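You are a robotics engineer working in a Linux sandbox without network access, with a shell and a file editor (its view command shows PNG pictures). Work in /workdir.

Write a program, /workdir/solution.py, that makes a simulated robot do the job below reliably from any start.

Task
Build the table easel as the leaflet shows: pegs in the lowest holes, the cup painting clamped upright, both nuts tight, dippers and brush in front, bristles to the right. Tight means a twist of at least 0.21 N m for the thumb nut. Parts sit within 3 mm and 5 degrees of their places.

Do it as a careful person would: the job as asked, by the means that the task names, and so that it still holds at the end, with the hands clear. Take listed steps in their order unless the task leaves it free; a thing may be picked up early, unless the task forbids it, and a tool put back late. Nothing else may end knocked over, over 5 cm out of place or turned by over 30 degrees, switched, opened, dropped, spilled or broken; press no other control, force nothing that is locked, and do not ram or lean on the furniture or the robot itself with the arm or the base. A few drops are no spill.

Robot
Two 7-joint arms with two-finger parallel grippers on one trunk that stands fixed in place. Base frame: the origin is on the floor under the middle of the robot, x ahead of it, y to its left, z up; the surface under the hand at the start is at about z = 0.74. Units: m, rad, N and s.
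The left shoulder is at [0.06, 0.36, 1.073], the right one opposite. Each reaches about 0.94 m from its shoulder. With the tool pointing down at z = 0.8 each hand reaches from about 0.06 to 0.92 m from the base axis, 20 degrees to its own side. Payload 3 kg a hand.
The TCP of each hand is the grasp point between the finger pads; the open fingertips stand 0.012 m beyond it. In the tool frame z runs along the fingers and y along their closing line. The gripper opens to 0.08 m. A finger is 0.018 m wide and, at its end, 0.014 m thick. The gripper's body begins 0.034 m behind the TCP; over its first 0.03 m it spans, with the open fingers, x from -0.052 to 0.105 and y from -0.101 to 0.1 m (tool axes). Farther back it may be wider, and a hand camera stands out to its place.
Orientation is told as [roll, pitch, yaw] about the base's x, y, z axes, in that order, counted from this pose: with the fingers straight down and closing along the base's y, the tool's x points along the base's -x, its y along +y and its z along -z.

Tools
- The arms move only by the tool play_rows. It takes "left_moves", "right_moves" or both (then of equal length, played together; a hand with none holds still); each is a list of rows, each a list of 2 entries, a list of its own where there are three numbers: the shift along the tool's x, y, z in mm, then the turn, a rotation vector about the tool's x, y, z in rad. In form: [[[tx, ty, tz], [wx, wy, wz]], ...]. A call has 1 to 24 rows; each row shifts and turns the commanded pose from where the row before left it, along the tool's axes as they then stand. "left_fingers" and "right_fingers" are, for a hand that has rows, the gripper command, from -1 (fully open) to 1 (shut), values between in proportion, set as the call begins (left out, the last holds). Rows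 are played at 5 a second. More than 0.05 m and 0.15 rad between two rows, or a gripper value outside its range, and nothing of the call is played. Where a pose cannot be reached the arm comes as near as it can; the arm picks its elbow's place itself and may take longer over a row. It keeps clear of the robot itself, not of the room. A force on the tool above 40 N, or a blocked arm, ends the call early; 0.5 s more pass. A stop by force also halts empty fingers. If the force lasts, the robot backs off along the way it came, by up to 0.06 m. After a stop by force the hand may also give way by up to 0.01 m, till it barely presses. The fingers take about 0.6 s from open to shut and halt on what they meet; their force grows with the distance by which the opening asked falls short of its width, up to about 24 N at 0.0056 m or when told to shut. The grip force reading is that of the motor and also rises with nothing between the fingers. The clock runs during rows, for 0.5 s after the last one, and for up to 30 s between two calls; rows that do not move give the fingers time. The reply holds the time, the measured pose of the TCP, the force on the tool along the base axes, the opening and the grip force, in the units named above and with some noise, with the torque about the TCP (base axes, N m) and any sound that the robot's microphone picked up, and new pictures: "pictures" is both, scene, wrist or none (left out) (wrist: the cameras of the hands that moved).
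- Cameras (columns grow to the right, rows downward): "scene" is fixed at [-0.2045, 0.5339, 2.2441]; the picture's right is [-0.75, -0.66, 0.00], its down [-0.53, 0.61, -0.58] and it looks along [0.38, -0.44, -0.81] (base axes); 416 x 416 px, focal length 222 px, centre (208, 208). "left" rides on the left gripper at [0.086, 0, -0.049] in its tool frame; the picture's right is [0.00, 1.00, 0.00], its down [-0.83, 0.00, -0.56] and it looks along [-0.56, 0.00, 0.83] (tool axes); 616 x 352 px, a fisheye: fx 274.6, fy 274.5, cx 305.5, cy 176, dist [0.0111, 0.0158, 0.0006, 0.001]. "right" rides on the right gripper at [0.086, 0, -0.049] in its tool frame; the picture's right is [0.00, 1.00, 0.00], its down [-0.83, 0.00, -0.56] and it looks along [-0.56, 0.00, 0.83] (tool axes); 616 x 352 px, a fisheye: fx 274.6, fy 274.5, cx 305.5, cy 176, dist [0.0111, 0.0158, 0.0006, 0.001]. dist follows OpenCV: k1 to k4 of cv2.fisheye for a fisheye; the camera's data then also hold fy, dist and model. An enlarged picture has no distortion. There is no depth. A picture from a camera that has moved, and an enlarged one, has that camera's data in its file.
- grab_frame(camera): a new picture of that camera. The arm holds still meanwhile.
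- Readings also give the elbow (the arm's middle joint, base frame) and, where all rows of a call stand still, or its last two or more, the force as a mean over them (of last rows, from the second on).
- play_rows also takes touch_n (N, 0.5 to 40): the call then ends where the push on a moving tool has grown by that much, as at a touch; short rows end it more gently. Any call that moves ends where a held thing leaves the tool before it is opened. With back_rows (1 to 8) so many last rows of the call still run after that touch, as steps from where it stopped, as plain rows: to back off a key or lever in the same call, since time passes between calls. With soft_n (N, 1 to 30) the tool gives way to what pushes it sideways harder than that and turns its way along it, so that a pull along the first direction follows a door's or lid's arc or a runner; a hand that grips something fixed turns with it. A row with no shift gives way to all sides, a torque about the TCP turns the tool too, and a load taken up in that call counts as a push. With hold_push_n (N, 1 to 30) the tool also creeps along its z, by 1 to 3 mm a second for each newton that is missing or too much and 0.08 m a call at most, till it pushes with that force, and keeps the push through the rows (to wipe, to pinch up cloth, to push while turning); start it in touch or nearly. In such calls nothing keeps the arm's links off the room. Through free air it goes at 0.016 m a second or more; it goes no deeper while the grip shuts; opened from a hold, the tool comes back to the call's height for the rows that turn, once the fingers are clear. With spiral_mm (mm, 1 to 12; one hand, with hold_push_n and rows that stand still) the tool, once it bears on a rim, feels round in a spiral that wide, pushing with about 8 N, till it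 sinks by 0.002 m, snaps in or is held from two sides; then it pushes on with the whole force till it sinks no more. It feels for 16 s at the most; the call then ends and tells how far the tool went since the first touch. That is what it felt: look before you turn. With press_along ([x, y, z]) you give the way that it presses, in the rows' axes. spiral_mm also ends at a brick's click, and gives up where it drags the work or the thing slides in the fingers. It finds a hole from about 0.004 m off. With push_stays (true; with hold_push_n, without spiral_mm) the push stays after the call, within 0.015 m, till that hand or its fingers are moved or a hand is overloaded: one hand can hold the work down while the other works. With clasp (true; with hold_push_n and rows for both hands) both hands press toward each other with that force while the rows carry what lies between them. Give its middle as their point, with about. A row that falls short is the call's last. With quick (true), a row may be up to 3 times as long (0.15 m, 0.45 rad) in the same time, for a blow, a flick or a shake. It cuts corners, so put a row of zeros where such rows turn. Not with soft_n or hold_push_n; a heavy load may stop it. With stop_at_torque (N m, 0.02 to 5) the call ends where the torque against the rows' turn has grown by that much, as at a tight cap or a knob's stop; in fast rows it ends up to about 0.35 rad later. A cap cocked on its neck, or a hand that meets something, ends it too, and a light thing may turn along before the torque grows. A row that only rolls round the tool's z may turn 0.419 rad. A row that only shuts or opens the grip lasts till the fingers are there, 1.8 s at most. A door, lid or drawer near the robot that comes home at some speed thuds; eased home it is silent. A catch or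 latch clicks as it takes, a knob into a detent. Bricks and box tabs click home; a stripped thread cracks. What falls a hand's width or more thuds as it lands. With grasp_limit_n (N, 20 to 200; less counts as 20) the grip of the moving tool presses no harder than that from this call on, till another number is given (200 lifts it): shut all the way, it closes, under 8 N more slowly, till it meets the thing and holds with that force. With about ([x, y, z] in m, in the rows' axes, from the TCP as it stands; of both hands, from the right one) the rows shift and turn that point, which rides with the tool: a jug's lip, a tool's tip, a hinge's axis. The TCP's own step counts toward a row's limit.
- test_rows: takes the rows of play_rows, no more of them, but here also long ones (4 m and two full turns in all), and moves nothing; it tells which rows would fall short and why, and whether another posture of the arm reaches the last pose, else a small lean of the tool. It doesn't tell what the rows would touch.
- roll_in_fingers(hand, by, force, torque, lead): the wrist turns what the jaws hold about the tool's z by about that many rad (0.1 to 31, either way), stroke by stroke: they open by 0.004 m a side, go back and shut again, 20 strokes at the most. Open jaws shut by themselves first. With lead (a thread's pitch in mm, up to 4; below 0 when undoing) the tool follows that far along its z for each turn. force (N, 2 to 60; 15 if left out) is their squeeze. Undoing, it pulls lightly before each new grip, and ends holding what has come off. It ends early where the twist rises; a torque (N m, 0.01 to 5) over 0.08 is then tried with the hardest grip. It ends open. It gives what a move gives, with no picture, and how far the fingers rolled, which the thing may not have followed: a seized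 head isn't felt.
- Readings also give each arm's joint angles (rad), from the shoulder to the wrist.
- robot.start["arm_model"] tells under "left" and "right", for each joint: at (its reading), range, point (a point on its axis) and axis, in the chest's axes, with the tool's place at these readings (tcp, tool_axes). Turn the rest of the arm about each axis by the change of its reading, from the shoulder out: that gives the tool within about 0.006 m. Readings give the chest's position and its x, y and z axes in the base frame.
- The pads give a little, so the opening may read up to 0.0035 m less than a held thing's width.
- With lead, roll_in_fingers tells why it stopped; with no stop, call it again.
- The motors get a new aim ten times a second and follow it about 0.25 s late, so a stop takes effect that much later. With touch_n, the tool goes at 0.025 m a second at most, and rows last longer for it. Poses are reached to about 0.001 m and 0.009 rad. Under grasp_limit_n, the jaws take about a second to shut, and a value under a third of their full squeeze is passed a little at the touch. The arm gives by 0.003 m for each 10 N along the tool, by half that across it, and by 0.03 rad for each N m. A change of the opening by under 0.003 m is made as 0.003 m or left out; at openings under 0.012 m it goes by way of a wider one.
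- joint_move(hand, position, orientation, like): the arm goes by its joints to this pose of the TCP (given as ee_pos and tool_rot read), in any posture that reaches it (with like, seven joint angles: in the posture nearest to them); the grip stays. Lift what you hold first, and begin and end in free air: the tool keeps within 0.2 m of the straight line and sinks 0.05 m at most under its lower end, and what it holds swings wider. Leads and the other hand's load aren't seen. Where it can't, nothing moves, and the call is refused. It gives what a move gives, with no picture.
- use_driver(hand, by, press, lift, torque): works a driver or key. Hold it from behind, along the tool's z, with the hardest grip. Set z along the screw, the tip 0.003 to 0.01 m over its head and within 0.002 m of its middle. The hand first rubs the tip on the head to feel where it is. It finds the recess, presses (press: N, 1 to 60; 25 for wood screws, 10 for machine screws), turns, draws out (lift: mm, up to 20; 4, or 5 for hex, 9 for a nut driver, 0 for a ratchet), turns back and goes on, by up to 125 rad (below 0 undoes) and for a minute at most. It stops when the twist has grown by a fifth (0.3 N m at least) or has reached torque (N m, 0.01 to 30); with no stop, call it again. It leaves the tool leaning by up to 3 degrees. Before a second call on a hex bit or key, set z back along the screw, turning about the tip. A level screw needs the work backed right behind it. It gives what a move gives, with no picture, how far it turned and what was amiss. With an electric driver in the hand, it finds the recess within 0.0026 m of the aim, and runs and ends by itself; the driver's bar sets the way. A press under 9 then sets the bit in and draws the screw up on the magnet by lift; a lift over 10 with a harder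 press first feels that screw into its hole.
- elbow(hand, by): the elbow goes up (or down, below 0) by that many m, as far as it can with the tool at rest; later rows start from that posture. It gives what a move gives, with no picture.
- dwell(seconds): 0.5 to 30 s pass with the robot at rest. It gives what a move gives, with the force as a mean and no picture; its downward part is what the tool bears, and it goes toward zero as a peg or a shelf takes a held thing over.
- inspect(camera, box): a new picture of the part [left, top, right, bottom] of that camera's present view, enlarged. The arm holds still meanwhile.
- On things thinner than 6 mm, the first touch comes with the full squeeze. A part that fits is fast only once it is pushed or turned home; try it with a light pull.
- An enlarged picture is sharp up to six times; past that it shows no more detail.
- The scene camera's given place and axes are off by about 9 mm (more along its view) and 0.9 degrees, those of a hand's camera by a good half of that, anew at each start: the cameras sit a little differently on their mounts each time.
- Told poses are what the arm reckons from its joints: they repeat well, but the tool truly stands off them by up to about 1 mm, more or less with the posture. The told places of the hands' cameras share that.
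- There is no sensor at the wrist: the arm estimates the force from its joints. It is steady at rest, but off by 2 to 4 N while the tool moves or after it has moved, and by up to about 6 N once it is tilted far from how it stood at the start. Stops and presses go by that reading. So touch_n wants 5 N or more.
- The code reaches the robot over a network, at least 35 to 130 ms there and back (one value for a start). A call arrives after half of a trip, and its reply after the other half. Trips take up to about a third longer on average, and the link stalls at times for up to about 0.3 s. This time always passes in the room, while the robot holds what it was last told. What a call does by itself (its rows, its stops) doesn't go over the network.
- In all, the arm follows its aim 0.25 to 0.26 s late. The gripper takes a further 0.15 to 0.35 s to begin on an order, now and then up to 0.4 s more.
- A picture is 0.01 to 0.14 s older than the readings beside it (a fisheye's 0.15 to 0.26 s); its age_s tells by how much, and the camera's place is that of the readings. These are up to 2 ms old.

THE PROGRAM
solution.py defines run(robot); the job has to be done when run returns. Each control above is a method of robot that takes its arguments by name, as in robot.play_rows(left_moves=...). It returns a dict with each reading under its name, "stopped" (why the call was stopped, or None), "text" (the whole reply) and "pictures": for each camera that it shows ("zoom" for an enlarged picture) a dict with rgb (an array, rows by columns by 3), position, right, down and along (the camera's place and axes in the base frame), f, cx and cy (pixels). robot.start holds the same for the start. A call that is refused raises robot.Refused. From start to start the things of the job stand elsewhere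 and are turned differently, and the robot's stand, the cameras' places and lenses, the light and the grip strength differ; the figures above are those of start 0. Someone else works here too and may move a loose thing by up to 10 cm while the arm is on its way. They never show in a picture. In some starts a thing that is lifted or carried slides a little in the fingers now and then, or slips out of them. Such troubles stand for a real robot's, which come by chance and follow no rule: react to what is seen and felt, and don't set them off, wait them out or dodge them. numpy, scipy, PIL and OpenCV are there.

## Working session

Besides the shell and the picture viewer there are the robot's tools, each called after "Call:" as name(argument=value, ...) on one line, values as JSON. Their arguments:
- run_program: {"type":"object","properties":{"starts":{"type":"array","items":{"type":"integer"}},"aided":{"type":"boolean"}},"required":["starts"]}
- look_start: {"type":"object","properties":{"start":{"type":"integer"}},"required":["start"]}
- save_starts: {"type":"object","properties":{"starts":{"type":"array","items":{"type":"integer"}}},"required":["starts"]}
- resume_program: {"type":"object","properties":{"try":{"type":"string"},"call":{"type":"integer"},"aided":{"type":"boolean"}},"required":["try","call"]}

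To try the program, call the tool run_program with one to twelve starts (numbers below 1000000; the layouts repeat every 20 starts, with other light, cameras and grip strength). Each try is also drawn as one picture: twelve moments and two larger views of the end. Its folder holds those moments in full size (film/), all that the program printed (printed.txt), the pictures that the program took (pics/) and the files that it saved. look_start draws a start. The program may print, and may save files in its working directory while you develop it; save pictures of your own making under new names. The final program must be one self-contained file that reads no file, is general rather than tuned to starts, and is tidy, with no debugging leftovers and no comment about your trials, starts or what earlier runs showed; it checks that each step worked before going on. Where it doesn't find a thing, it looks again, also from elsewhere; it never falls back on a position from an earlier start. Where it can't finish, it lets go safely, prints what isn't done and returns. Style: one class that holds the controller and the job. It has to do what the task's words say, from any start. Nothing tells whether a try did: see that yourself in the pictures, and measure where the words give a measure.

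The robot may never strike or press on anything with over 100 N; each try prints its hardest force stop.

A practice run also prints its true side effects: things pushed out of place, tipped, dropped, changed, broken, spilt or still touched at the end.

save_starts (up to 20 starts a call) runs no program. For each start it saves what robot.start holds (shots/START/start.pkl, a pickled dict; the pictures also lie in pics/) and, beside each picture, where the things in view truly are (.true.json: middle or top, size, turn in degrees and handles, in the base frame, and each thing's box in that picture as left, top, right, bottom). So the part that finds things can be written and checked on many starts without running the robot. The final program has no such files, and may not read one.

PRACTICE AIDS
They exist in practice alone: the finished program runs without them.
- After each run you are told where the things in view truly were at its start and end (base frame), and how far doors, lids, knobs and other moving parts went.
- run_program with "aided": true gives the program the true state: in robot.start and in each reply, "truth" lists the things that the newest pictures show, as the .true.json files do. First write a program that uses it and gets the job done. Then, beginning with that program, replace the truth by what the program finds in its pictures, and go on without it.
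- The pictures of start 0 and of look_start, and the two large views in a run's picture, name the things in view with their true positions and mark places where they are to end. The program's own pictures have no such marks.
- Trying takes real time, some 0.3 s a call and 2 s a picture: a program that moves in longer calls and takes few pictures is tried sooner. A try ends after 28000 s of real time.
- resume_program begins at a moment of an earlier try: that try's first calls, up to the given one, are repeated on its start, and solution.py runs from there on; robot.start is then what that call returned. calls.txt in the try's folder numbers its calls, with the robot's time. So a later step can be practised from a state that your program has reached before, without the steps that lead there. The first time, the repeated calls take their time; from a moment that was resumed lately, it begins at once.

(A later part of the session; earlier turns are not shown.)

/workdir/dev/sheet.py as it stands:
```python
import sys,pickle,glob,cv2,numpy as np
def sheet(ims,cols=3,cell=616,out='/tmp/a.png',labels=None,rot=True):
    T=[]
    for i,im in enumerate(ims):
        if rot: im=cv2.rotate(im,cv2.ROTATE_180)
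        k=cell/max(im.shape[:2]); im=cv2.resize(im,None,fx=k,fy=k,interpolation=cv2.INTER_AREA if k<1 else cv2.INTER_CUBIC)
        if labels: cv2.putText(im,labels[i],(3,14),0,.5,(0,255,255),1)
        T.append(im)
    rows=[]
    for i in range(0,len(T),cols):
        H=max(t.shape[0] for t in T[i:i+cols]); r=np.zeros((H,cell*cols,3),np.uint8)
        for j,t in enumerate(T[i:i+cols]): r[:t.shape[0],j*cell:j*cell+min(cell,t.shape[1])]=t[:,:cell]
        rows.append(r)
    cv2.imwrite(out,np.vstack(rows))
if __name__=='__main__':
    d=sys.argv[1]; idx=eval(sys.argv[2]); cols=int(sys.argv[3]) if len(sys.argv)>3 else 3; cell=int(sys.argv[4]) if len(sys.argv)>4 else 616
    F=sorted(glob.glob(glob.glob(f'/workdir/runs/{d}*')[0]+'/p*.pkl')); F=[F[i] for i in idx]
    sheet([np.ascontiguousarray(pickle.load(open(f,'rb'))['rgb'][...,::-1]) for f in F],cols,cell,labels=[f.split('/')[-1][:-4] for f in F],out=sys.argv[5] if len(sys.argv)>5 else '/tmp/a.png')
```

View /tmp/b.png

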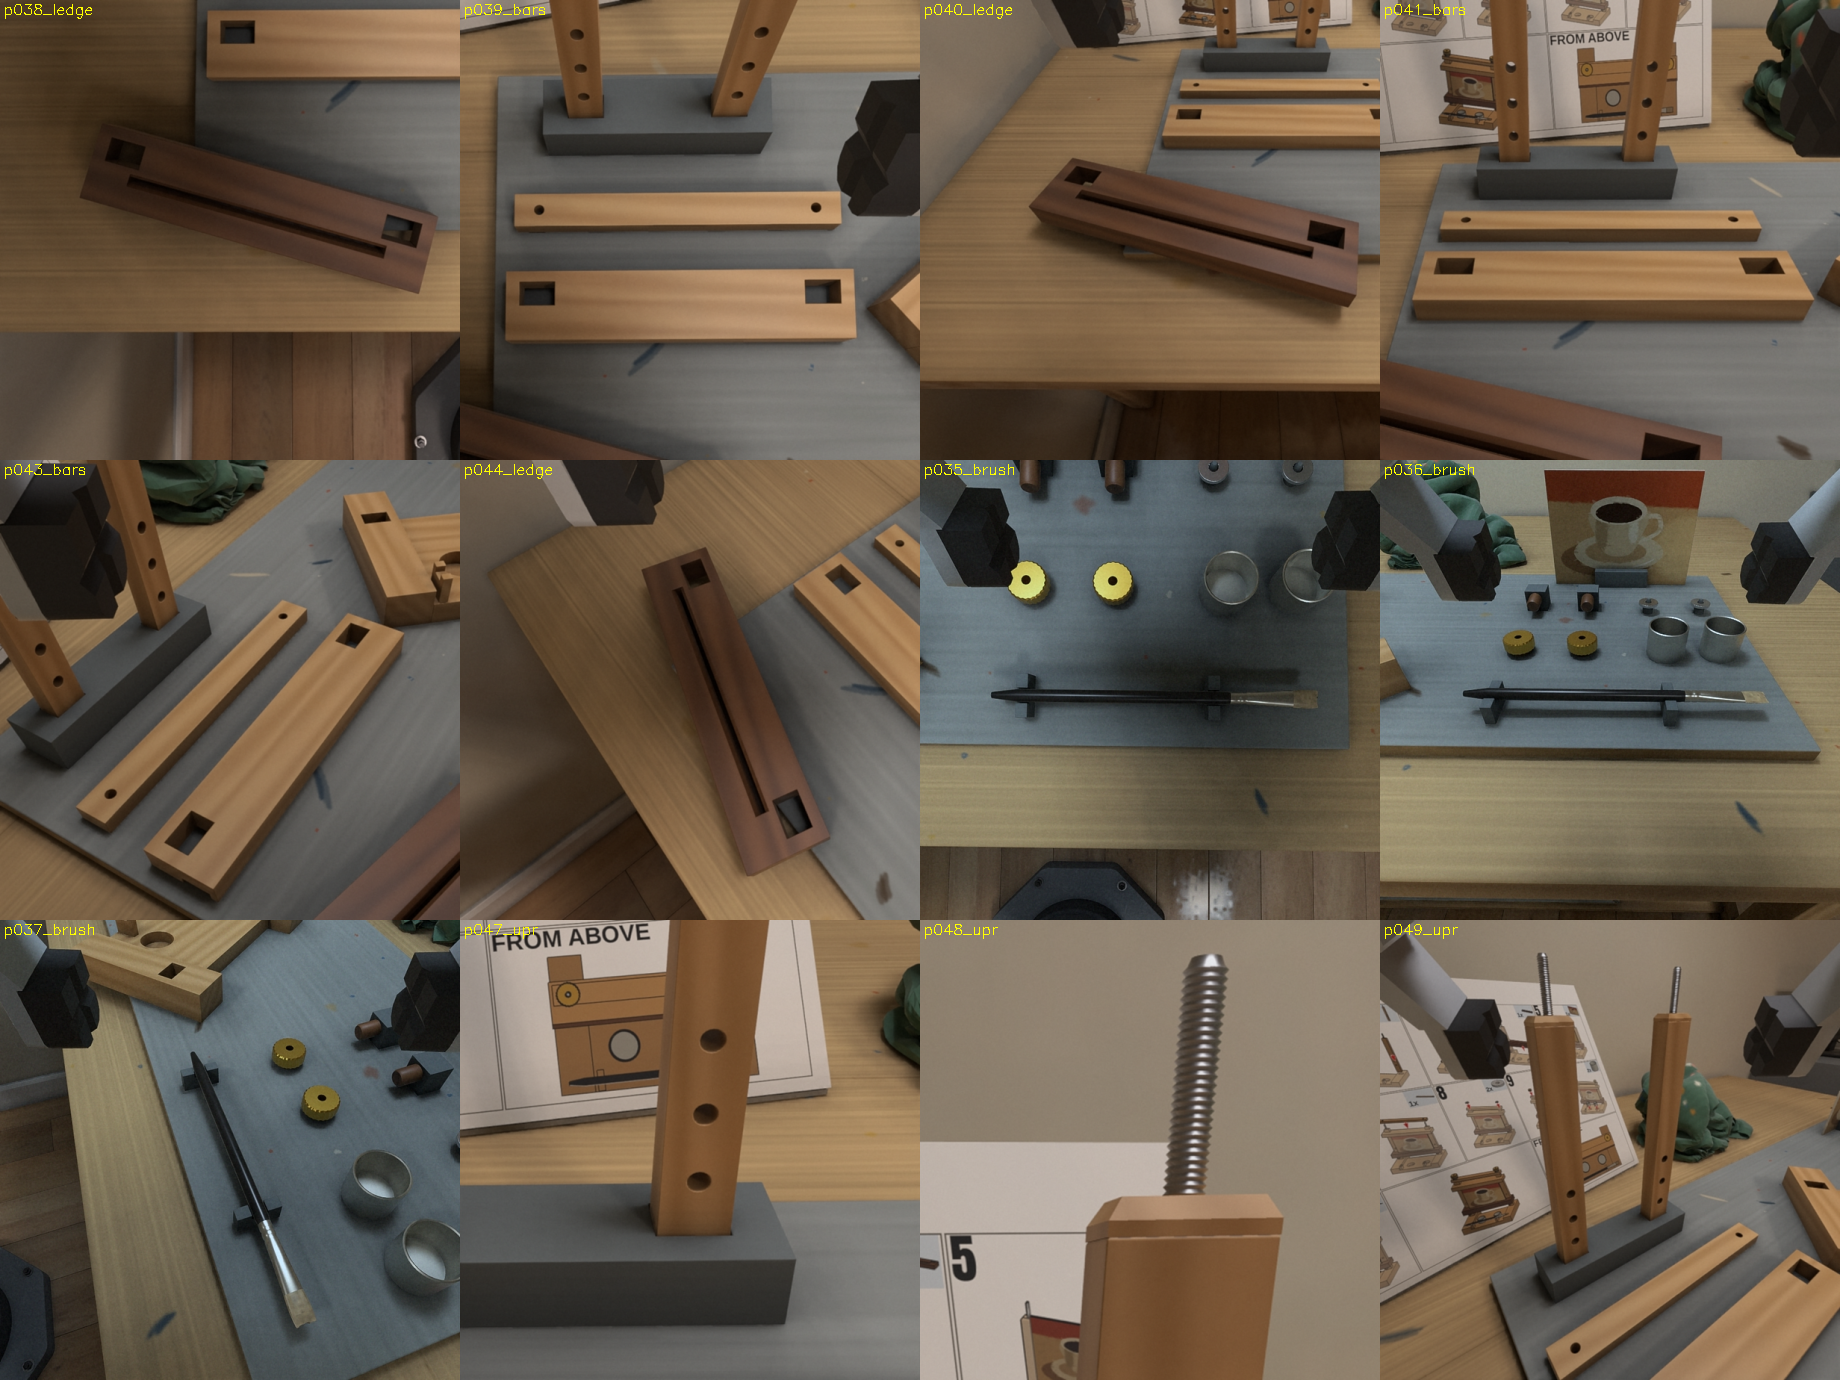

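```bash
cd /workdir; cat > /tmp/mount.py <<'E'
import pickle,glob,numpy as np
from scipy.spatial.transform import Rotation as Rot
np.set_printoptions(precision=2,suppress=True,linewidth=200)
R0=np.diag([-1.,1,-1])
def RR(rpy): return Rot.from_euler('xyz',rpy).as_matrix()@R0
N=np.array([[0,1,0],[-.8275,0,-.5615],[-.5615,0,.8275]]).T
for s in range(0,20,2):
    d=pickle.load(open(f'shots/{s}/start.pkl','rb'))
    for h in ('left','right'):
        p=d['pictures'][h]; R=RR(d[h+'_tool_rot']); C=np.c_[p['right'],p['down'],p['along']]
        print(s,h,R.T@(p['position']-d[h+'_ee_pos'])*1000,Rot.from_matrix(R.T@C@N.T).as_rotvec()*1000,p['f'],p['fy'],p['cx'],p['cy'],p['dist']*1000,d['chest position'])
for h in ('left','right'):
    A=[]
    for f in sorted(glob.glob('runs/005_start0/p*.pkl')):
        p=pickle.load(open(f,'rb'))
        if p['hand']!=h: continue
        R=p['R'];C=np.c_[p['right'],p['down'],p['along']]
        A.append(np.r_[R.T@(p['position']-p['tcp'])*1000,Rot.from_matrix(R.T@C@N.T).as_rotvec()*1000])
    A=np.array(A); print(h,A.mean(0),A.std(0)); print(A[8:20])
p=pickle.load(open('runs/005_start0/p018_peg.pkl','rb')); print({k:v for k,v in p.items() if k not in('rgb','state')},p['rgb'].shape)
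E
python3 /tmp/mount.py
```

```text
0 left [ 86.4    0.12 -48.9 ] [-0.62 -0.41 -0.79] 274.6 274.5 305.5 176.0 [11.1 15.8  0.6  1. ] [0.0, -0.0001, 1.073]
0 right [ 86.    1.1 -49.6] [-1.7   0.22 -0.19] 274.6 274.5 305.5 176.0 [11.1 15.8  0.6  1. ] [0.0, -0.0001, 1.073]
2 left [ 86.2   -0.27 -48.8 ] [-0.4   0.06  0.06] 274.6 274.5 305.5 176.0 [11.1 15.8  0.6  1. ] [0.0002, 0.0, 1.0729]
2 right [ 86.8    0.23 -49.5 ] [-1.19  0.   -0.61] 274.6 274.5 305.5 176.0 [11.1 15.8  0.6  1. ] [0.0002, 0.0, 1.0729]
4 left [ 86.1   -0.27 -48.7 ] [ 0.9  -0.14  0.51] 274.6 274.5 305.5 176.0 [11.1 15.8  0.6  1. ] [-0.0, 0.0, 1.0732]
4 right [ 86.7   0.  -49.4] [-0.53  0.94  1.34] 274.6 274.5 305.5 176.0 [11.1 15.8  0.6  1. ] [-0.0, 0.0, 1.0732]
6 left [ 86.5  -0.1 -49.1] [-0.5  -2.44 -2.62] 274.6 274.5 305.5 176.0 [11.1 15.8  0.6  1. ] [-0.0001, -0.0001, 1.0727]
6 right [ 85.6   0.6 -49.5] [-0.87 -1.72 -2.17] 274.6 274.5 305.5 176.0 [11.1 15.8  0.6  1. ] [-0.0001, -0.0001, 1.0727]
8 left [ 85.6   -0.17 -49.03] [ 0.99 -0.12 -1.81] 274.6 274.5 305.5 176.0 [11.1 15.8  0.6  1. ] [0.0001, 0.0002, 1.0731]
8 right [ 86.1  -0.5 -49.2] [ 1.01  0.32 -1.44] 274.6 274.5 305.5 176.0 [11.1 15.8  0.6  1. ] [0.0001, 0.0002, 1.0731]
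10 left [ 86.2    0.13 -49.  ] [-0.03 -0.78 -2.62] 274.6 274.5 305.5 176.0 [11.1 15.8  0.6  1. ] [0.0, -0.0, 1.0732]
10 right [ 85.8    0.53 -49.03] [ 0.23 -2.   -1.87] 274.6 274.5 305.5 176.0 [11.1 15.8  0.6  1. ] [0.0, -0.0, 1.0732]
12 left [ 85.9   0.2 -48.8] [ 0.08 -1.94 -0.09] 274.6 274.5 305.5 176.0 [11.1 15.8  0.6  1. ] [-0.0001, 0.0001, 1.0731]
12 right [ 86.4   -0.87 -49.5 ] [-0.22 -2.08 -0.92] 274.6 274.5 305.5 176.0 [11.1 15.8  0.6  1. ] [-0.0001, 0.0001, 1.0731]
14 left [ 86.     0.24 -48.6 ] [-0.22 -1.08  0.3 ] 274.6 274.5 305.5 176.0 [11.1 15.8  0.6  1. ] [0.0, 0.0002, 1.0728]
14 right [ 85.5   -0.37 -49.4 ] [-1.07 -1.44 -1.34] 274.6 274.5 305.5 176.0 [11.1 15.8  0.6  1. ] [0.0, 0.0002, 1.0728]
16 left [ 85.6  -0.2 -48.9] [ 1.06  0.36 -0.33] 274.6 274.5 305.5 176.0 [11.1 15.8  0.6  1. ] [0.0, -0.0, 1.0731]
16 right [ 85.8  -0.9 -49.6] [ 0.4   0.69 -0.59] 274.6 274.5 305.5 176.0 [11.1 15.8  0.6  1. ] [0.0, -0.0, 1.0731]
18 left [ 85.9   -0.47 -48.9 ] [-0.08 -2.02 -0.87] 274.6 274.5 305.5 176.0 [11.1 15.8  0.6  1. ] [-0.0, 0.0001, 1.0731]
18 right [ 86.7   -0.47 -49.6 ] [-0.32 -1.86 -1.12] 274.6 274.5 305.5 176.0 [11.1 15.8  0.6  1. ] [-0.0, 0.0001, 1.0731]
left [ 86.28  -0.1  -48.7   -0.55  -0.52  -1.34] [0.25 0.25 0.27 0.71 1.54 1.08]
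[[ 86.23  -0.15 -48.45  -1.59  -0.31  -1.36]
 [ 86.32  -0.15 -48.5   -1.56  -0.38  -2.3 ]
 [ 86.36  -0.35 -48.64  -1.61  -0.46  -2.95]
 [ 86.43   0.09 -48.88  -0.37   0.14  -0.28]
 [ 86.48   0.09 -48.78  -0.53   0.2   -0.59]
 [ 86.48   0.09 -48.78  -0.71   0.17  -0.65]]
right [ 85.99   0.57 -49.49  -0.51   0.25  -0.  ] [0.48 0.38 0.23 0.78 1.7  1.21]
[[ 86.71   0.56 -49.7   -0.2    1.38  -0.75]
 [ 86.71   0.56 -49.7   -0.18   1.36  -0.82]
 [ 86.71   0.56 -49.7   -0.18   1.32  -0.82]
 [ 86.21   0.9  -49.39  -0.19  -0.99  -1.52]
 [ 85.89   0.8  -49.23  -0.35  -1.19  -1.56]
 [ 85.94   0.9  -49.32  -0.4   -0.99  -1.47]
 [ 86.07   1.   -49.36  -0.24  -1.09  -1.54]
 [ 86.07   1.   -49.36  -0.25  -1.09  -1.62]
 [ 86.07   1.   -49.36  -0.25  -1.09  -1.62]
 [ 85.81   0.67 -49.41  -0.7    1.64   1.36]
 [ 85.44   0.57 -49.62  -0.65   1.71   1.58]
 [ 85.61   0.67 -49.77  -0.64   2.03   1.4 ]]
{'position': array([ 0.58, -0.19,  0.92]), 'right': array([0.01, 1.  , 0.  ]), 'down': array([ 0.65, -0.01,  0.76]), 'along': array([ 0.76, -0.  , -0.65]), 'f': 2290.2, 'cx': -0.2, 'cy': 50.8, 'age_s': 0.211, 'box': [np.float64(306.26935330360686), np.float64(170.9033474484666), np.float64(376.4309251108706), np.float64(241.06491925573033)], 'tag': 'peg', 'hand': 'right', 'tcp': array([ 0.67, -0.19,  0.9 ]), 'R': array([[-0.97,  0.  ,  0.26],
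       [ 0.  ,  1.  , -0.  ],
       [-0.26,  0.  , -0.97]]), 'width': 0.08} (616, 616, 3)
```

```bash
cd /workdir; python3 -c "
import pickle,cv2,numpy as np,sys
sys.path.insert(0,'dev')
from sheet import sheet
L=[]
for f in ['005_start0/p009_finger','005_start0/p010_finger']:
    im=pickle.load(open('runs/'+f+'.pkl','rb'))['rgb'][...,::-1]
    L.append(((im/255.)**0.5*255).astype(np.uint8))
im=pickle.load(open('runs/004_start0/p010_grip.pkl','rb'))['rgb'][...,::-1]; L.append(((im[100:240,320:460]/255.)**0.5*255).astype(np.uint8))
sheet(L,3,500)"
```

```text
(no output)
```

View /tmp/a.png

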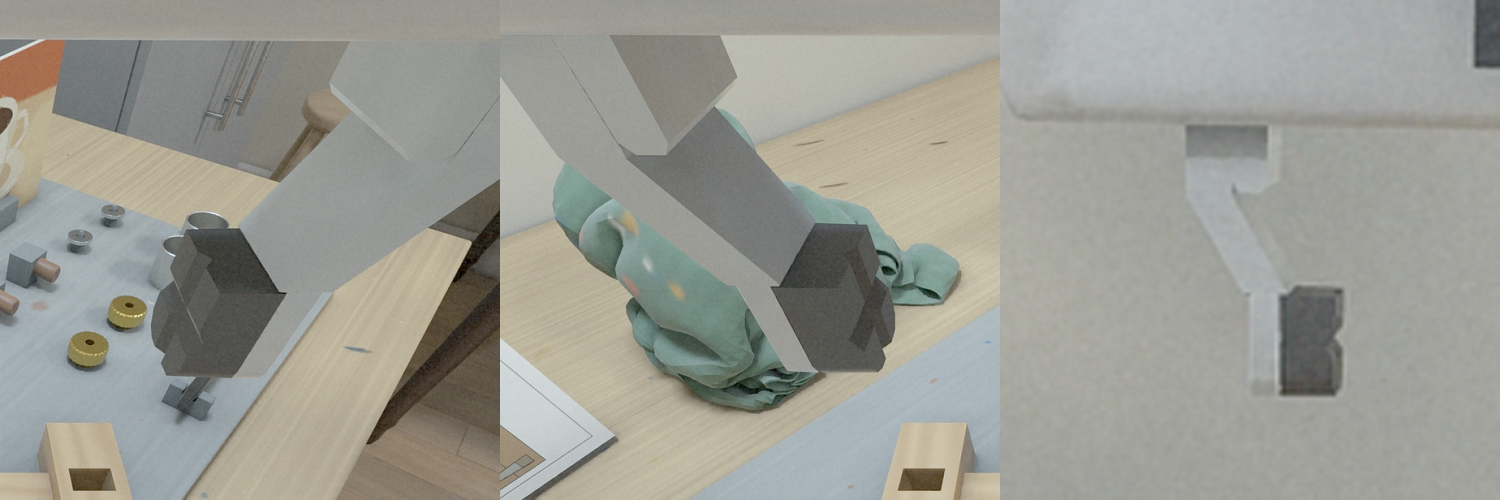

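```bash
cd /workdir; cat > dev/meas.py <<'E'
"""Offline measuring tool: parametric edge fit (dims, object pose, camera fix, per-view errors)."""
import pickle,glob,numpy as np,cv2,itertools
from types import SimpleNamespace as NS
from scipy.spatial.transform import Rotation as Rot
np.set_printoptions(precision=2,suppress=True,linewidth=200)
def T6(v):
    T=np.eye(4);T[:3,:3]=Rot.from_rotvec(v[3:]).as_matrix();T[:3,3]=v[:3];return T
def load(run,i):
    f=glob.glob(f'/workdir/runs/{run}*/p{i:03d}_*.pkl')[0]; p=pickle.load(open(f,'rb'))
    C=np.eye(4);U,_,V=np.linalg.svd(np.c_[p['right'],p['down'],p['along']]);C[:3,:3]=U@V;C[:3,3]=np.array(p['position'])*1000
    Tt=np.eye(4);Tt[:3,:3]=p['R'];Tt[:3,3]=p['tcp']*1000
    return NS(img=cv2.GaussianBlur(p['rgb'].astype(np.float32),(0,0),.7),rgb=p['rgb'],told=C,f=p['f'],cx=p['cx'],cy=p['cy'],dist=p.get('dist'),tool=Tt,raw=p,i=i)
def proj(v,Pc):
    if v.dist is None: return Pc[:,:2]/Pc[:,2:]*v.f+[v.cx,v.cy]
    r=np.hypot(Pc[:,0],Pc[:,1])+1e-9;t=np.arctan2(r,Pc[:,2]);k=v.dist
    return Pc[:,:2]*((t*(1+k[0]*t**2+k[1]*t**4+k[2]*t**6+k[3]*t**8))/r)[:,None]*v.f+[v.cx,v.cy]
def ap(T,P): return P@T[:3,:3].T+T[:3,3]
def inside(P,B): return ((P[:,None]>B[None,:,0])&(P[:,None]<B[None,:,1])).all(2).any(1) if len(B) else np.zeros(len(P),bool)
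def box(x0,x1,y0,y1,z0,z1): return np.array([[min(x0,x1),min(y0,y1),min(z0,z1)],[max(x0,x1),max(y0,y1),max(z0,z1)]],float)
def edges(m,counts=None):
    P=[];D=[];cn=[];k=0
    for b in m['pos']+m.get('neg',[]):
        for a in range(3):
            u,w=(a+1)%3,(a+2)%3
            for i,j in itertools.product((0,1),(0,1)):
                n=counts[k] if counts else max(2,int((b[1,a]-b[0,a])/m.get('step',2.5)));k+=1;cn.append(n)
                p=np.zeros((n,3));p[:,a]=b[0,a]+(b[1,a]-b[0,a])*(np.arange(n)+1)/(n+1);p[:,u]=b[i,u];p[:,w]=b[j,w]
                P.append(p);D.append(np.tile(np.eye(3)[a],(n,1)))
    nb=sum(cn)
    for c,r,a,*arc in m.get('circ',[]):
        t=np.linspace(0,2*np.pi,48,endpoint=False);e1,e2=np.eye(3)[(a+1)%3],np.eye(3)[(a+2)%3]
        P.append(np.array(c)+r*(np.outer(np.cos(t),e1)+np.outer(np.sin(t),e2)));D.append(np.outer(-np.sin(t),e1)+np.outer(np.cos(t),e2))
    for p,q in m.get('lines',[]):
        p,q=np.array(p,float),np.array(q,float);t=np.linspace(.15,.85,10)[:,None];P.append(p+(q-p)*t);D.append(np.tile((q-p)/np.linalg.norm(q-p),(10,1)))
    return np.vstack(P),np.vstack(D),cn,nb
def real(m,P,D,nb):
    pos,neg=np.array(m['pos']),np.array(m.get('neg',[]))
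    U=np.roll(D,1,1);W=np.roll(D,2,1);n=0
    for a,b in itertools.product((-.05,.05),(-.05,.05)):
        Q=P+a*U+b*W;n=n+(inside(Q,pos)&~inside(Q,neg)).astype(int)
    ok=(n==1)|(n==3);ok[nb:]=True;return ok
def hidden(P,c,B):
    if not len(B): return np.zeros(len(P),bool)
    d=c-P;d=np.where(abs(d)<1e-9,1e-9,d);t0=(B[None,:,0]+.1-P[:,None])/d[:,None];t1=(B[None,:,1]-.1-P[:,None])/d[:,None]
    lo=np.minimum(t0,t1).max(2);hi=np.maximum(t0,t1).min(2);return ((hi>np.maximum(lo,0))&(lo<1)).any(1)
def sil(m,c):
    P=[np.zeros((0,3))];D=[np.zeros((0,3))]
    for p,r,a,L in m.get('cyl',[]):
        e=np.eye(3)[a];d=c-np.array(p);d=d-e*(d@e);n=np.linalg.norm(d);d=d/n;s=np.cross(e,d)
        for g in(-1,1):
            P.append(np.array(p)+r*(d*r/n+g*s*np.sqrt(1-(r/n)**2))+np.outer(np.linspace(.15,.85,10)*L,e));D.append(np.tile(e,(10,1)))
    return np.vstack(P),np.vstack(D)
def measure(v,u,n,rng):
    ks=np.arange(-rng-1,rng+1.01,.5);t=np.c_[-n[:,1],n[:,0]];pr=0
    for o in(-2,-1,0,1,2):
        q=(u[:,None]+n[:,None]*ks[None,:,None]+t[:,None]*o).astype(np.float32)
        pr=pr+cv2.remap(v.img,q[...,0],q[...,1],cv2.INTER_CUBIC,borderMode=cv2.BORDER_REPLICATE)/5
    g=np.linalg.norm(pr[:,2:]-pr[:,:-2],axis=2);ks=ks[1:-1]
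    pk=(g[:,1:-1]>=g[:,:-2])&(g[:,1:-1]>g[:,2:]);s=np.where(pk,g[:,1:-1]*np.exp(-(ks[1:-1]/rng)**2),0)
    j=s.argmax(1)+1;i=np.arange(len(u));a,b,c=g[i,j-1],g[i,j],g[i,j+1]
    return ks[j]+.25*(a-c)/np.minimum(a-2*b+c,-1e-6),np.where(s.max(1)>0,b,0)
def fingers(v):
    w=v.raw['width']*500;return np.array([box(-16,16,s*(w-6),s*(w+32),-40,18) for s in(-1,1)])
def fit(make,dims,free,T0,views,fix0=np.zeros(6),fixsd=(5,.01),viewsd=(.5,.001),posesd=(30,30,30,.1,.1,.3),rngs=(14,8,5,3,2,2),draw=None,off=.0,inhand=False,dimsd=3,verbose=True):
    names=list(free);nd=len(names);x=np.r_[[dims[k] for k in names],np.zeros(6),fix0,np.zeros(6*len(views))];x0=x.copy()
    sd=np.r_[[dimsd]*nd,posesd,np.repeat(fixsd,3),np.tile(np.repeat(viewsd,3),len(views))]
    m0=make(NS(**dims));P,D,cn,nb=edges(m0)
    def geo(x,k):
        m=make(NS(**{**dims,**dict(zip(names,x[:nd]))}));v=views[k]
        C=v.told@T6(x[nd+6:nd+12])@T6(x[nd+12+6*k:nd+18+6*k]);To=(v.tool if inhand else np.eye(4))@T0@T6(x[nd:nd+6]);M=np.linalg.inv(C)@To
        P,D,_,_=edges(m,cn);c=np.linalg.inv(M)[:3,3];Ps,Ds=sil(m,c)
        return m,np.vstack([P,Ps]),np.vstack([D,Ds]),M,c,To
    for it,rng in enumerate(rngs):
        H=np.diag(1/sd**2);g=(x0-x)/sd**2;st=[]
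        for k,v in enumerate(views):
            m,P,D,M,c,To=geo(x,k);ok=real(m,P,D,nb)&~hidden(P,c,np.array(m['pos']+m.get('occ',[])))
            if 'keep' in m: ok&=m['keep'](P,c)
            if not inhand:
                Mt=np.linalg.inv(v.tool)@To;ok&=~hidden(ap(Mt,P),ap(Mt,c[None])[0],fingers(v))
            u=proj(v,ap(M,P));t=proj(v,ap(M,P+.1*D))-u;t/=np.linalg.norm(t,axis=1)[:,None];n=np.c_[t[:,1],-t[:,0]]
            ok&=(u>4).all(1)&(u<np.array(v.img.shape[1::-1])-5).all(1)
            u,n=u[ok],n[ok]
            if len(u)==0: st.append((v.i,0));continue
            d,s=measure(v,u+off,n,rng)
            w=np.minimum(s/12,1)**2/(1+(d/(rng/5))**2)/(max(.5,rng/3))**2
            idx=list(range(nd+12))+list(range(nd+12+6*k,nd+18+6*k));J=[]
            for j in idx:
                e=np.zeros(len(x));e[j]=1e-5;_,P2,_,M2,_,_=geo(x+e,k);J.append(((proj(v,ap(M2,P2[ok]))-u)*n).sum(1)/1e-5)
            J=np.array(J).T;H[np.ix_(idx,idx)]+=J.T@(J*w[:,None]);g[idx]+=J.T@(w*d)
            st.append((v.i,len(d),round(float(np.mean((abs(d)<.7)&(s>4))),2),round(float(np.median(abs(d))),2)))
            if draw is not None and it==len(rngs)-1:
                im=cv2.resize(np.ascontiguousarray(((v.rgb[...,::-1]/255)**.7*255).astype(np.uint8)),None,fx=2,fy=2,interpolation=cv2.INTER_CUBIC)
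                for a,b in zip(u+off,(abs(d)<.7)&(s>4)): cv2.circle(im,tuple(np.round(a*2+.5).astype(int)),1,(0,255,0) if b else (0,0,255),-1)
                draw.append(im)
        x=x+np.linalg.solve(H,g)
    sg=np.sqrt(np.diag(np.linalg.inv(H)));T=T0@T6(x[nd:nd+6]);K=[1,1,1,1000,1000,1000]
    if verbose:
        print(st);print('  '.join(f'{k}={a:.2f}±{b:.2f}' for k,a,b in zip(names,x,sg)))
        print('pose',T[:3,3],Rot.from_matrix(T[:3,:3]).as_euler('xyz',degrees=True),'fix',x[nd+6:nd+12]*K,'±',sg[nd+6:nd+12]*K)
        if verbose>1: print(x[nd+12:].reshape(-1,6)*K)
    return {**dims,**dict(zip(names,x[:nd]))},T,x[nd+6:nd+12]
def P0(x,y,z,yaw): return T6(np.array([x,y,z,0,0,np.radians(yaw)]))
def backproj(v,u,z,fix=np.zeros(6),rot=True):
    u=np.array(u,float)
    if rot: u=np.array(v.img.shape[1::-1])-1-u
    C=v.told@T6(fix);d=C[:3,:3]@np.r_[(u-[v.cx,v.cy])/v.f,1];return C[:3,3]+d*(z-C[2,3])/d[2]
E
cat > /tmp/m1.py <<'E'
import sys;sys.path.insert(0,'/workdir/dev')
from meas import *
from sheet import sheet
# easel frame: x to the back, y to the left, z up; origin = middle of the foot's underside
def foot(d):
    pos=[box(-80,80,s*d.ri,s*120,0,d.rh) for s in(-1,1)]+[box(-80,d.pb,-d.ri,d.ri,0,d.ph)]
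    neg=[box(d.mx-d.ma,d.mx+d.ma,s*d.my-d.mb,s*d.my+d.mb,4,d.rh) for s in(-1,1)]
    for y in(d.c1,d.c2):
        pos.append(box(d.cx-d.ca,d.cx+d.ca,y-d.cb,y+d.cb,d.ph,d.ch)); neg.append(box(d.cx-d.na,d.cx+d.na,y-d.cb,y+d.cb,d.nh,d.ch))
    return dict(pos=pos,neg=neg,circ=[((d.dx,s*d.dy,d.ph),d.dr,2) for s in(-1,1)])
V=[load('005',i) for i in (1,2,3,4,5,7)]
T=P0(700,122,752,-49);Ti=np.linalg.inv(T)
v=V[-1]
for n,u,z in [('rail',(1299-1232,1064-616),780),('rail',(1798-1232,1064-616),780),('rail',(1365-1232,824-616),780),('rail',(1423-1232,824-616),780),('mort',(1358-1232,888-616),780),('mort',(1402-1232,866-616),780),('pb',(1540-1232,871-616),770),('pf',(1540-1232,1072-616),770),('d',(1475-1232,984-616),770),('d',(1620-1232,984-616),770),('c',(1400-1232,1015-616),791),('c',(1397-1232,1048-616),791),('c',(1638-1232,1015-616),791)]:
    print(n,ap(Ti,backproj(v,u,z)[None])[0])
E
python3 /tmp/m1.py
```

```text
rail [-84.47 117.05  28.  ]
rail [ -89.13 -122.6    28.  ]
rail [ 75.47 112.68  28.  ]
rail [74.65 74.65 28.  ]
mort [ 22.37 107.79  28.  ]
mort [38.99 83.72 28.  ]
pb [41.53 -1.33 18.  ]
pf [-87.38   1.15  18.  ]
d [-37.98  35.89  18.  ]
d [-39.57 -43.65  18.  ]
c [-64.92  68.65  39.  ]
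c [-81.54  67.85  39.  ]
c [-67.21 -46.78  39.  ]
```

```bash
cd /workdir; cat > /tmp/m1.py <<'E'
import sys;sys.path.insert(0,'/workdir/dev')
from meas import *
from sheet import sheet
def foot(d):
    pos=[box(-80,80,s*d.ri,s*120,0,d.rh) for s in(-1,1)]+[box(-80,d.pb,-d.ri,d.ri,0,d.ph)]
    neg=[box(d.mx-d.ma,d.mx+d.ma,s*d.my-d.mb,s*d.my+d.mb,4,d.rh) for s in(-1,1)]
    for y in(d.c1,d.c2):
        pos.append(box(d.cx-d.ca,d.cx+d.ca,y-d.cb,y+d.cb,d.ph,d.ch)); neg.append(box(d.cx-d.na,d.cx+d.na,y-d.cb,y+d.cb,d.nh,d.ch))
    return dict(pos=pos,neg=neg,circ=[((d.dx,s*d.dy,d.ph),d.dr,2) for s in(-1,1)])
V=[load('005',i) for i in (1,2,3,4,5,7)]
D=dict(ri=80,rh=28,pb=45,ph=18,mx=35,ma=8.5,my=100,mb=12.5,c1=72,c2=-45,cx=-67,ca=11,cb=4,ch=39,na=5.5,nh=33,dx=-33,dy=40,dr=19)
D,T,fix=fit(foot,D,['rh','ph'],P0(700,122,752,-49),V,rngs=(20,14,10,8,5),viewsd=(2,.005))
dr=[]
D,T,fix=fit(foot,D,D,T,V,fix,rngs=(8,8,5,5,3,3,2,2),draw=dr,verbose=2)
sheet([dr[2][100:,:],dr[5][100:]],2,900)
E
python3 /tmp/m1.py
```

```text
[(1, 737, 0.4, 0.84), (2, 987, 0.45, 0.92), (3, 973, 0.26, 1.3), (4, 932, 0.29, 1.21), (5, 1000, 0.43, 0.79), (7, 970, 0.3, 0.99)]
rh=23.44±0.21  ph=12.50±0.21
pose [699.31 123.26 757.55] [  0.23  -0.24 -50.1 ] fix [ 4.72  3.64  2.53  1.5  -0.71 -0.88] ± [1.53 2.11 2.8  2.74 4.54 5.85]
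[(1, 726, 0.9, 0.13), (2, 988, 0.86, 0.1), (3, 982, 0.85, 0.08), (4, 936, 0.92, 0.08), (5, 1003, 0.84, 0.12), (7, 984, 0.87, 0.12)]
ri=80.01±0.02  rh=19.46±0.21  pb=49.88±0.03  ph=7.30±0.21  mx=35.01±0.04  ma=8.22±0.03  my=100.02±0.04  mb=12.12±0.04  c1=72.09±0.05  c2=-44.93±0.03  cx=-67.11±0.03  ca=11.88±0.03  cb=3.87±0.03  ch=28.25±0.22  na=5.34±0.04  nh=23.15±0.24  dx=-30.07±0.03  dy=40.01±0.03  dr=18.86±0.02
pose [698.95 124.54 763.44] [  0.23   0.13 -49.75] fix [ 4.22  5.58  1.48  2.58  3.19 -5.8 ] ± [0.48 0.71 0.95 0.64 1.47 1.96]
[[ 0.54 -0.41  0.82  0.97  0.64 -0.32]
 [-0.4   0.8  -0.04  1.09 -3.54  0.12]
 [ 0.34  0.31 -0.43 -2.33 -0.38  0.62]
 [-0.46  0.16 -0.18  0.24  2.84 -3.62]
 [ 0.32 -0.61  0.34 -0.16 -0.37  1.01]
 [-0.35 -0.22 -0.53  0.2   0.85  2.14]]
```

View /tmp/a.png

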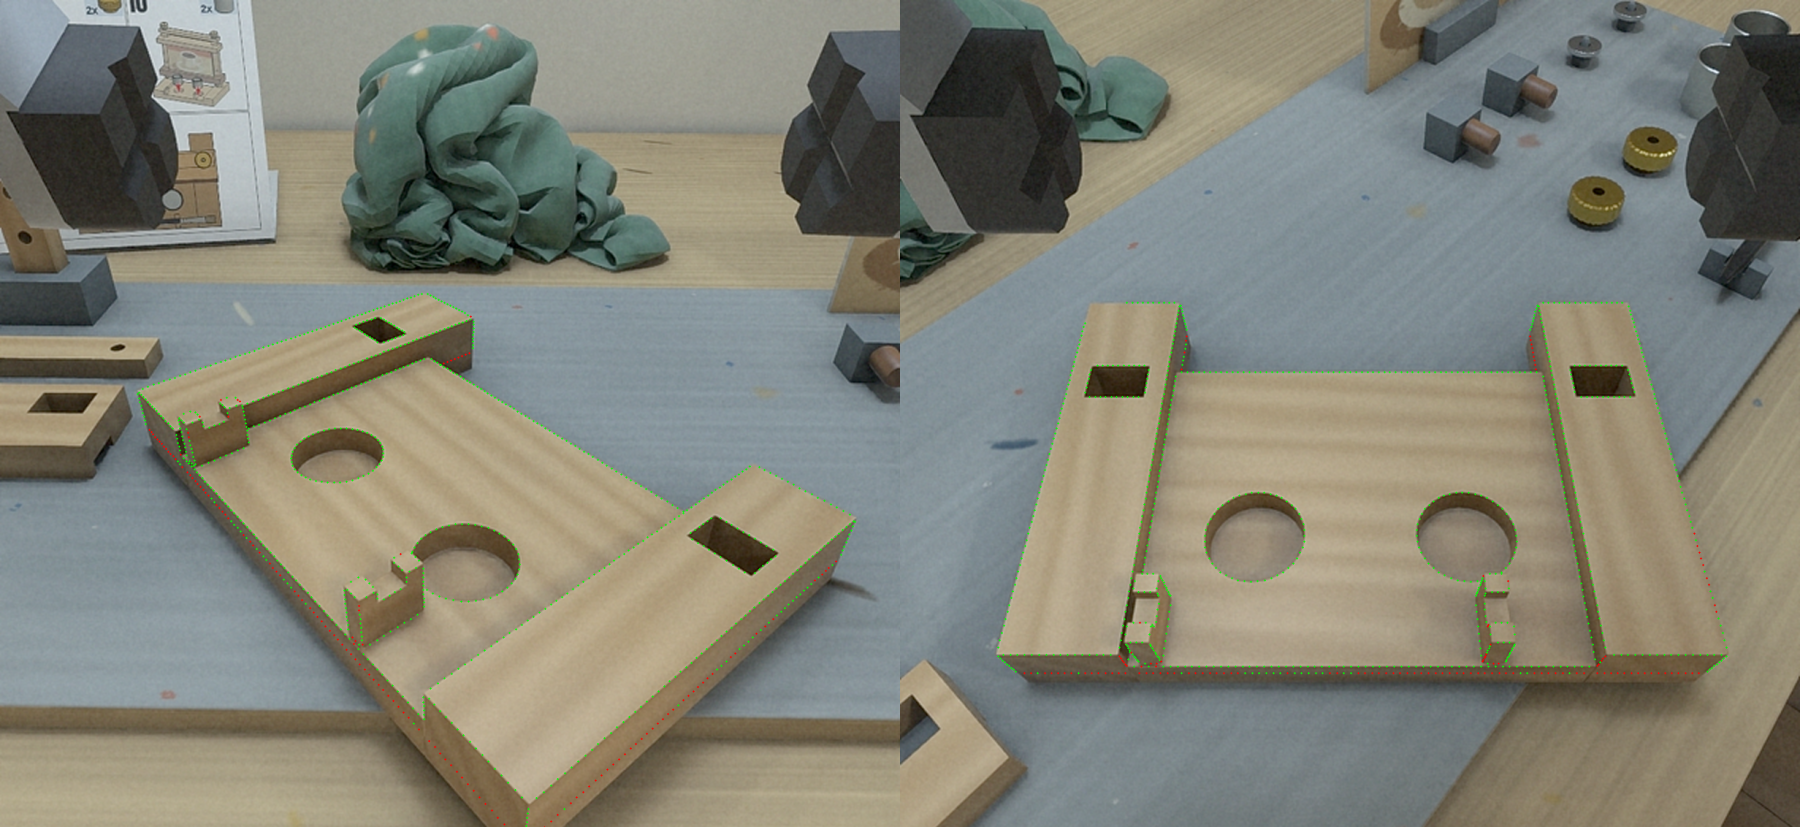

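```bash
cd /workdir; cat >> dev/meas.py <<'E'
def foot(d):
    pos=[box(-80,80,s*d.ri,s*120,0,d.rh) for s in(-1,1)]+[box(-80,d.pb,-d.ri,d.ri,0,d.ph)]
    neg=[box(d.mx-d.ma,d.mx+d.ma,s*d.my-d.mb,s*d.my+d.mb,4,d.rh) for s in(-1,1)]
    for y in(d.c1,d.c2):
        pos.append(box(d.cx-d.ca,d.cx+d.ca,y-d.cb,y+d.cb,d.ph,d.ch)); neg.append(box(d.cx-d.na,d.cx+d.na,y-d.cb,y+d.cb,d.nh,d.ch))
    return dict(pos=pos,neg=neg,circ=[((d.dx,s*d.dy,d.ph),d.dr,2) for s in(-1,1)])
FD=dict(ri=80,rh=30,pb=50,ph=18,mx=35,ma=8.3,my=100,mb=12.3,c1=72,c2=-45,cx=-67,ca=12,cb=4,ch=39,na=5.3,nh=34,dx=-30,dy=40,dr=19)
E
cat > /tmp/m1.py <<'E'
import sys;sys.path.insert(0,'/workdir/dev')
from meas import *
from sheet import sheet
V=[load('005',i) for i in (1,2,3,4,5,7)]
fix=np.array([4.2,5.6,1.5,.0026,.003,-.006])
for off in (0,-.5):
    D,T,fix=fit(foot,FD,[],P0(699,124.5,752.7,-49.7),V,fix,rngs=(8,5,3,2,2),off=off,viewsd=(1,.003),verbose=2)
D,T,fix=fit(foot,FD,FD,T,V,fix,rngs=(3,3,2,2),verbose=1,off=-.5)
# recess floor
def foot2(d):
    m=foot(d);m['circ']+= [((d.dx,s*d.dy,d.fl),d.dr,2) for s in(-1,1)];m['keep']=lambda P,c:(abs(P[:,2]-d.fl)>1e-3)|((np.hypot(P[:,0]+(c[0]-P[:,0])*(18-d.fl)/c[2]+30,abs(P[:,1]+(c[1]-P[:,1])*(18-d.fl)/c[2])-40))<18);m['pos'][2]=box(-80,50,-80,80,0,5);return m
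for fl in (8,10,12): fit(foot2,{**D,'fl':fl},['fl'],T,V,fix,rngs=(3,3,2,2),off=-.5)
print('--- left')
def bar(d):
    m=dict(pos=[box(-d.w,d.w,-d.l,d.l,0,d.h)],neg=[box(d.mx-d.ma,d.mx+d.ma,s*100-d.mb,s*100+d.mb,0,d.h) for s in(-1,1)])
    if hasattr(d,'gx'): m['neg'].append(box(d.gx-d.ga,d.gx+d.ga,-d.gl,d.gl,10,d.h))
    return m
V=[load('005',i) for i in (39,41,43,45)]
dr=[]
D=dict(w=24.5,l=122,h=18,mx=9,ma=8.7,mb=12.7)
D,T,fix=fit(bar,D,[],P0(739,401,752,0),V,rngs=(20,14,10,8,5,3),off=-.5,viewsd=(1,.003))
D,T,fix=fit(bar,D,['w','h','mx','ma','mb'],T,V,fix,rngs=(8,5,3,2,2),off=-.5,viewsd=(1,.003),draw=dr)
def rail(d): return dict(pos=[box(-d.w,d.w,-d.l,d.l,0,d.h)],circ=[((0,s*100,d.h),d.r,2) for s in(-1,1)])
D=dict(w=12,l=118,h=12,r=3.5)
fit(rail,D,D,P0(T[0,3]+72,T[1,3],752,0),V,fix,rngs=(8,5,3,2,2),off=-.5,viewsd=(1,.003),fixsd=(.1,.0001))
V=[load('005',i) for i in (38,40,42,44)]
D=dict(w=27,l=122,h=22,mx=11,ma=8.7,mb=12.7,gx=-6,ga=4,gl=92)
D,T,fix=fit(bar,D,[],P0(624,485,752,-16),V,fix,rngs=(14,10,8,5,3),off=-.5,viewsd=(1,.003),fixsd=(.5,.001))
D,T,fix=fit(bar,D,['w','h','mx','ma','mb','gx','ga','gl'],T,V,fix,rngs=(8,5,3,2,2),off=-.5,viewsd=(1,.003),draw=dr,fixsd=(.5,.001))
print(list(fix))
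sheet([dr[2],dr[5][200:1000]],2,800)
E
python3 /tmp/m1.py
```

```text
[(1, 717, 0.89, 0.16), (2, 978, 0.95, 0.12), (3, 973, 0.97, 0.11), (4, 932, 0.97, 0.14), (5, 998, 0.94, 0.16), (7, 976, 0.93, 0.18)]

pose [699.02 124.58 753.91] [  0.27   0.08 -49.69] fix [ 3.95  6.12  0.57  2.24  3.91 -6.77] ± [0.9  1.26 1.72 1.57 2.94 3.87]
[[ 0.36 -0.06  0.67  2.67  0.97 -0.36]
 [ 0.06  0.87 -0.1   1.24 -4.97 -0.35]
 [ 0.42  0.42 -0.27 -2.88 -0.6   0.65]
 [-0.56  0.12 -0.19  0.27  3.08 -3.9 ]
 [ 0.5  -0.75  0.32 -0.27 -0.84  0.8 ]
 [-0.79 -0.58 -0.48 -1.06  2.45  3.09]]
[(1, 718, 0.89, 0.16), (2, 978, 0.95, 0.13), (3, 973, 0.97, 0.11), (4, 932, 0.97, 0.13), (5, 997, 0.94, 0.16), (7, 977, 0.94, 0.17)]

pose [698.99 124.58 754.1 ] [  0.26   0.08 -49.62] fix [ 3.68  6.19  0.45  3.01  3.94 -7.71] ± [0.9  1.26 1.72 1.57 2.93 3.87]
[[ 0.32 -0.07  0.63  2.57  1.02 -0.53]
 [ 0.09  0.81 -0.08  1.14 -5.08 -0.41]
 [ 0.41  0.47 -0.2  -2.77 -0.51  0.79]
 [-0.53  0.11 -0.18  0.28  2.97 -3.86]
 [ 0.49 -0.74  0.32 -0.24 -0.79  0.91]
 [-0.79 -0.57 -0.5  -0.92  2.39  3.02]]
[(1, 724, 0.9, 0.1), (2, 981, 0.88, 0.34), (3, 974, 0.98, 0.07), (4, 934, 0.97, 0.1), (5, 1007, 0.95, 0.11), (7, 977, 0.93, 0.12)]
ri=80.01±0.02  rh=29.77±0.07  pb=49.87±0.03  ph=17.62±0.07  mx=35.02±0.04  ma=8.22±0.03  my=100.02±0.04  mb=12.13±0.04  c1=72.07±0.05  c2=-44.95±0.04  cx=-67.07±0.03  ca=11.88±0.03  cb=3.86±0.03  ch=38.56±0.10  na=5.34±0.05  nh=33.45±0.14  dx=-30.05±0.03  dy=40.01±0.03  dr=18.85±0.02
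pose [698.94 124.59 753.47] [  0.21   0.11 -49.67] fix [ 3.95  5.81  1.22  3.58  3.23 -6.99] ± [0.47 0.7  0.95 0.64 1.45 1.94]
[(1, 767, 0.72, 0.17), (2, 1026, 0.54, 0.37), (3, 1022, 0.82, 0.1), (4, 964, 0.88, 0.16), (5, 1035, 0.81, 0.14), (7, 1024, 0.74, 0.16)]
fl=5.64±0.07
pose [698.97 124.49 753.61] [  0.2    0.11 -49.62] fix [ 3.84  5.81  1.09  3.71  3.89 -7.51] ± [0.48 0.71 0.95 0.65 1.48 1.97]
[(1, 767, 0.69, 0.19), (2, 1026, 0.55, 0.38), (3, 1022, 0.79, 0.1), (4, 965, 0.85, 0.17), (5, 1036, 0.8, 0.14), (7, 1024, 0.7, 0.16)]
fl=5.75±0.12
pose [698.98 124.48 753.57] [  0.2    0.11 -49.63] fix [ 3.86  5.76  1.13  3.63  3.8  -7.46] ± [0.48 0.71 0.95 0.66 1.48 1.97]
[(1, 761, 0.69, 0.18), (2, 1023, 0.54, 0.37), (3, 1029, 0.78, 0.1), (4, 964, 0.85, 0.17), (5, 1036, 0.79, 0.14), (7, 1021, 0.71, 0.16)]
fl=13.09±0.22
pose [698.98 124.48 753.58] [  0.2    0.11 -49.63] fix [ 3.88  5.78  1.12  3.69  3.75 -7.44] ± [0.48 0.71 0.95 0.66 1.48 1.98]
--- left
[(39, 360, 0.33, 1.2), (41, 407, 0.61, 0.58), (43, 433, 0.18, 0.94), (45, 407, 0.37, 1.09)]

pose [743.71 403.2  754.96] [-1.06 -2.7   0.39] fix [  1.3    4.01  -5.46   3.7   10.8  -10.63] ± [1.75 1.92 2.1  4.24 4.81 7.55]
[(39, 338, 0.43, 0.96), (41, 362, 0.89, 0.09), (43, 433, 0.33, 0.71), (45, 407, 0.81, 0.22)]
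w=24.64±0.06  h=18.96±0.13  mx=8.51±0.05  ma=8.55±0.05  mb=12.53±0.11
pose [745.23 402.83 756.22] [-0.73 -1.9   0.8 ] fix [ -0.29   7.39  -4.52   6.61  15.43 -15.21] ± [1.6  1.67 2.05 3.65 4.44 6.95]
[(39, 283, 0.91, 0.09), (41, 311, 1.0, 0.12), (43, 416, 0.87, 0.1), (45, 399, 0.25, 1.05)]
w=12.33±0.06  l=118.64±0.11  h=12.44±0.10  r=3.65±0.04
pose [817.99 403.35 752.36] [-0.15 -0.56  0.85] fix [ -0.27   7.37  -4.53   6.62  15.43 -15.21] ± [0.1 0.1 0.1 0.1 0.1 0.1]
[(38, 565, 0.3, 1.02), (40, 565, 0.65, 0.32), (42, 565, 0.51, 0.66), (44, 528, 0.62, 0.59)]

pose [621.98 483.32 759.71] [ -0.06  -1.33 -14.33] fix [  0.1    7.75  -4.     6.17  15.02 -15.49] ± [0.45 0.46 0.48 0.96 0.95 0.99]
[(38, 565, 0.54, 0.35), (40, 565, 0.69, 0.15), (42, 566, 0.52, 0.66), (44, 526, 0.67, 0.33)]
w=26.72±0.03  h=11.61±0.56  mx=10.91±0.06  ma=8.44±0.05  mb=12.51±0.04  gx=-6.27±0.04  ga=3.62±0.02  gl=92.65±0.09
pose [621.24 482.44 775.9 ] [ -0.13  -0.57 -14.36] fix [  0.25   8.03  -3.32   5.68  15.78 -14.95] ± [0.45 0.45 0.48 0.95 0.95 0.98]
[np.float64(0.25060976810534646), np.float64(8.028340051542296), np.float64(-3.3190771706432867), np.float64(0.005681834391732077), np.float64(0.015777847316452938), np.float64(-0.014951023490024742)]
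```

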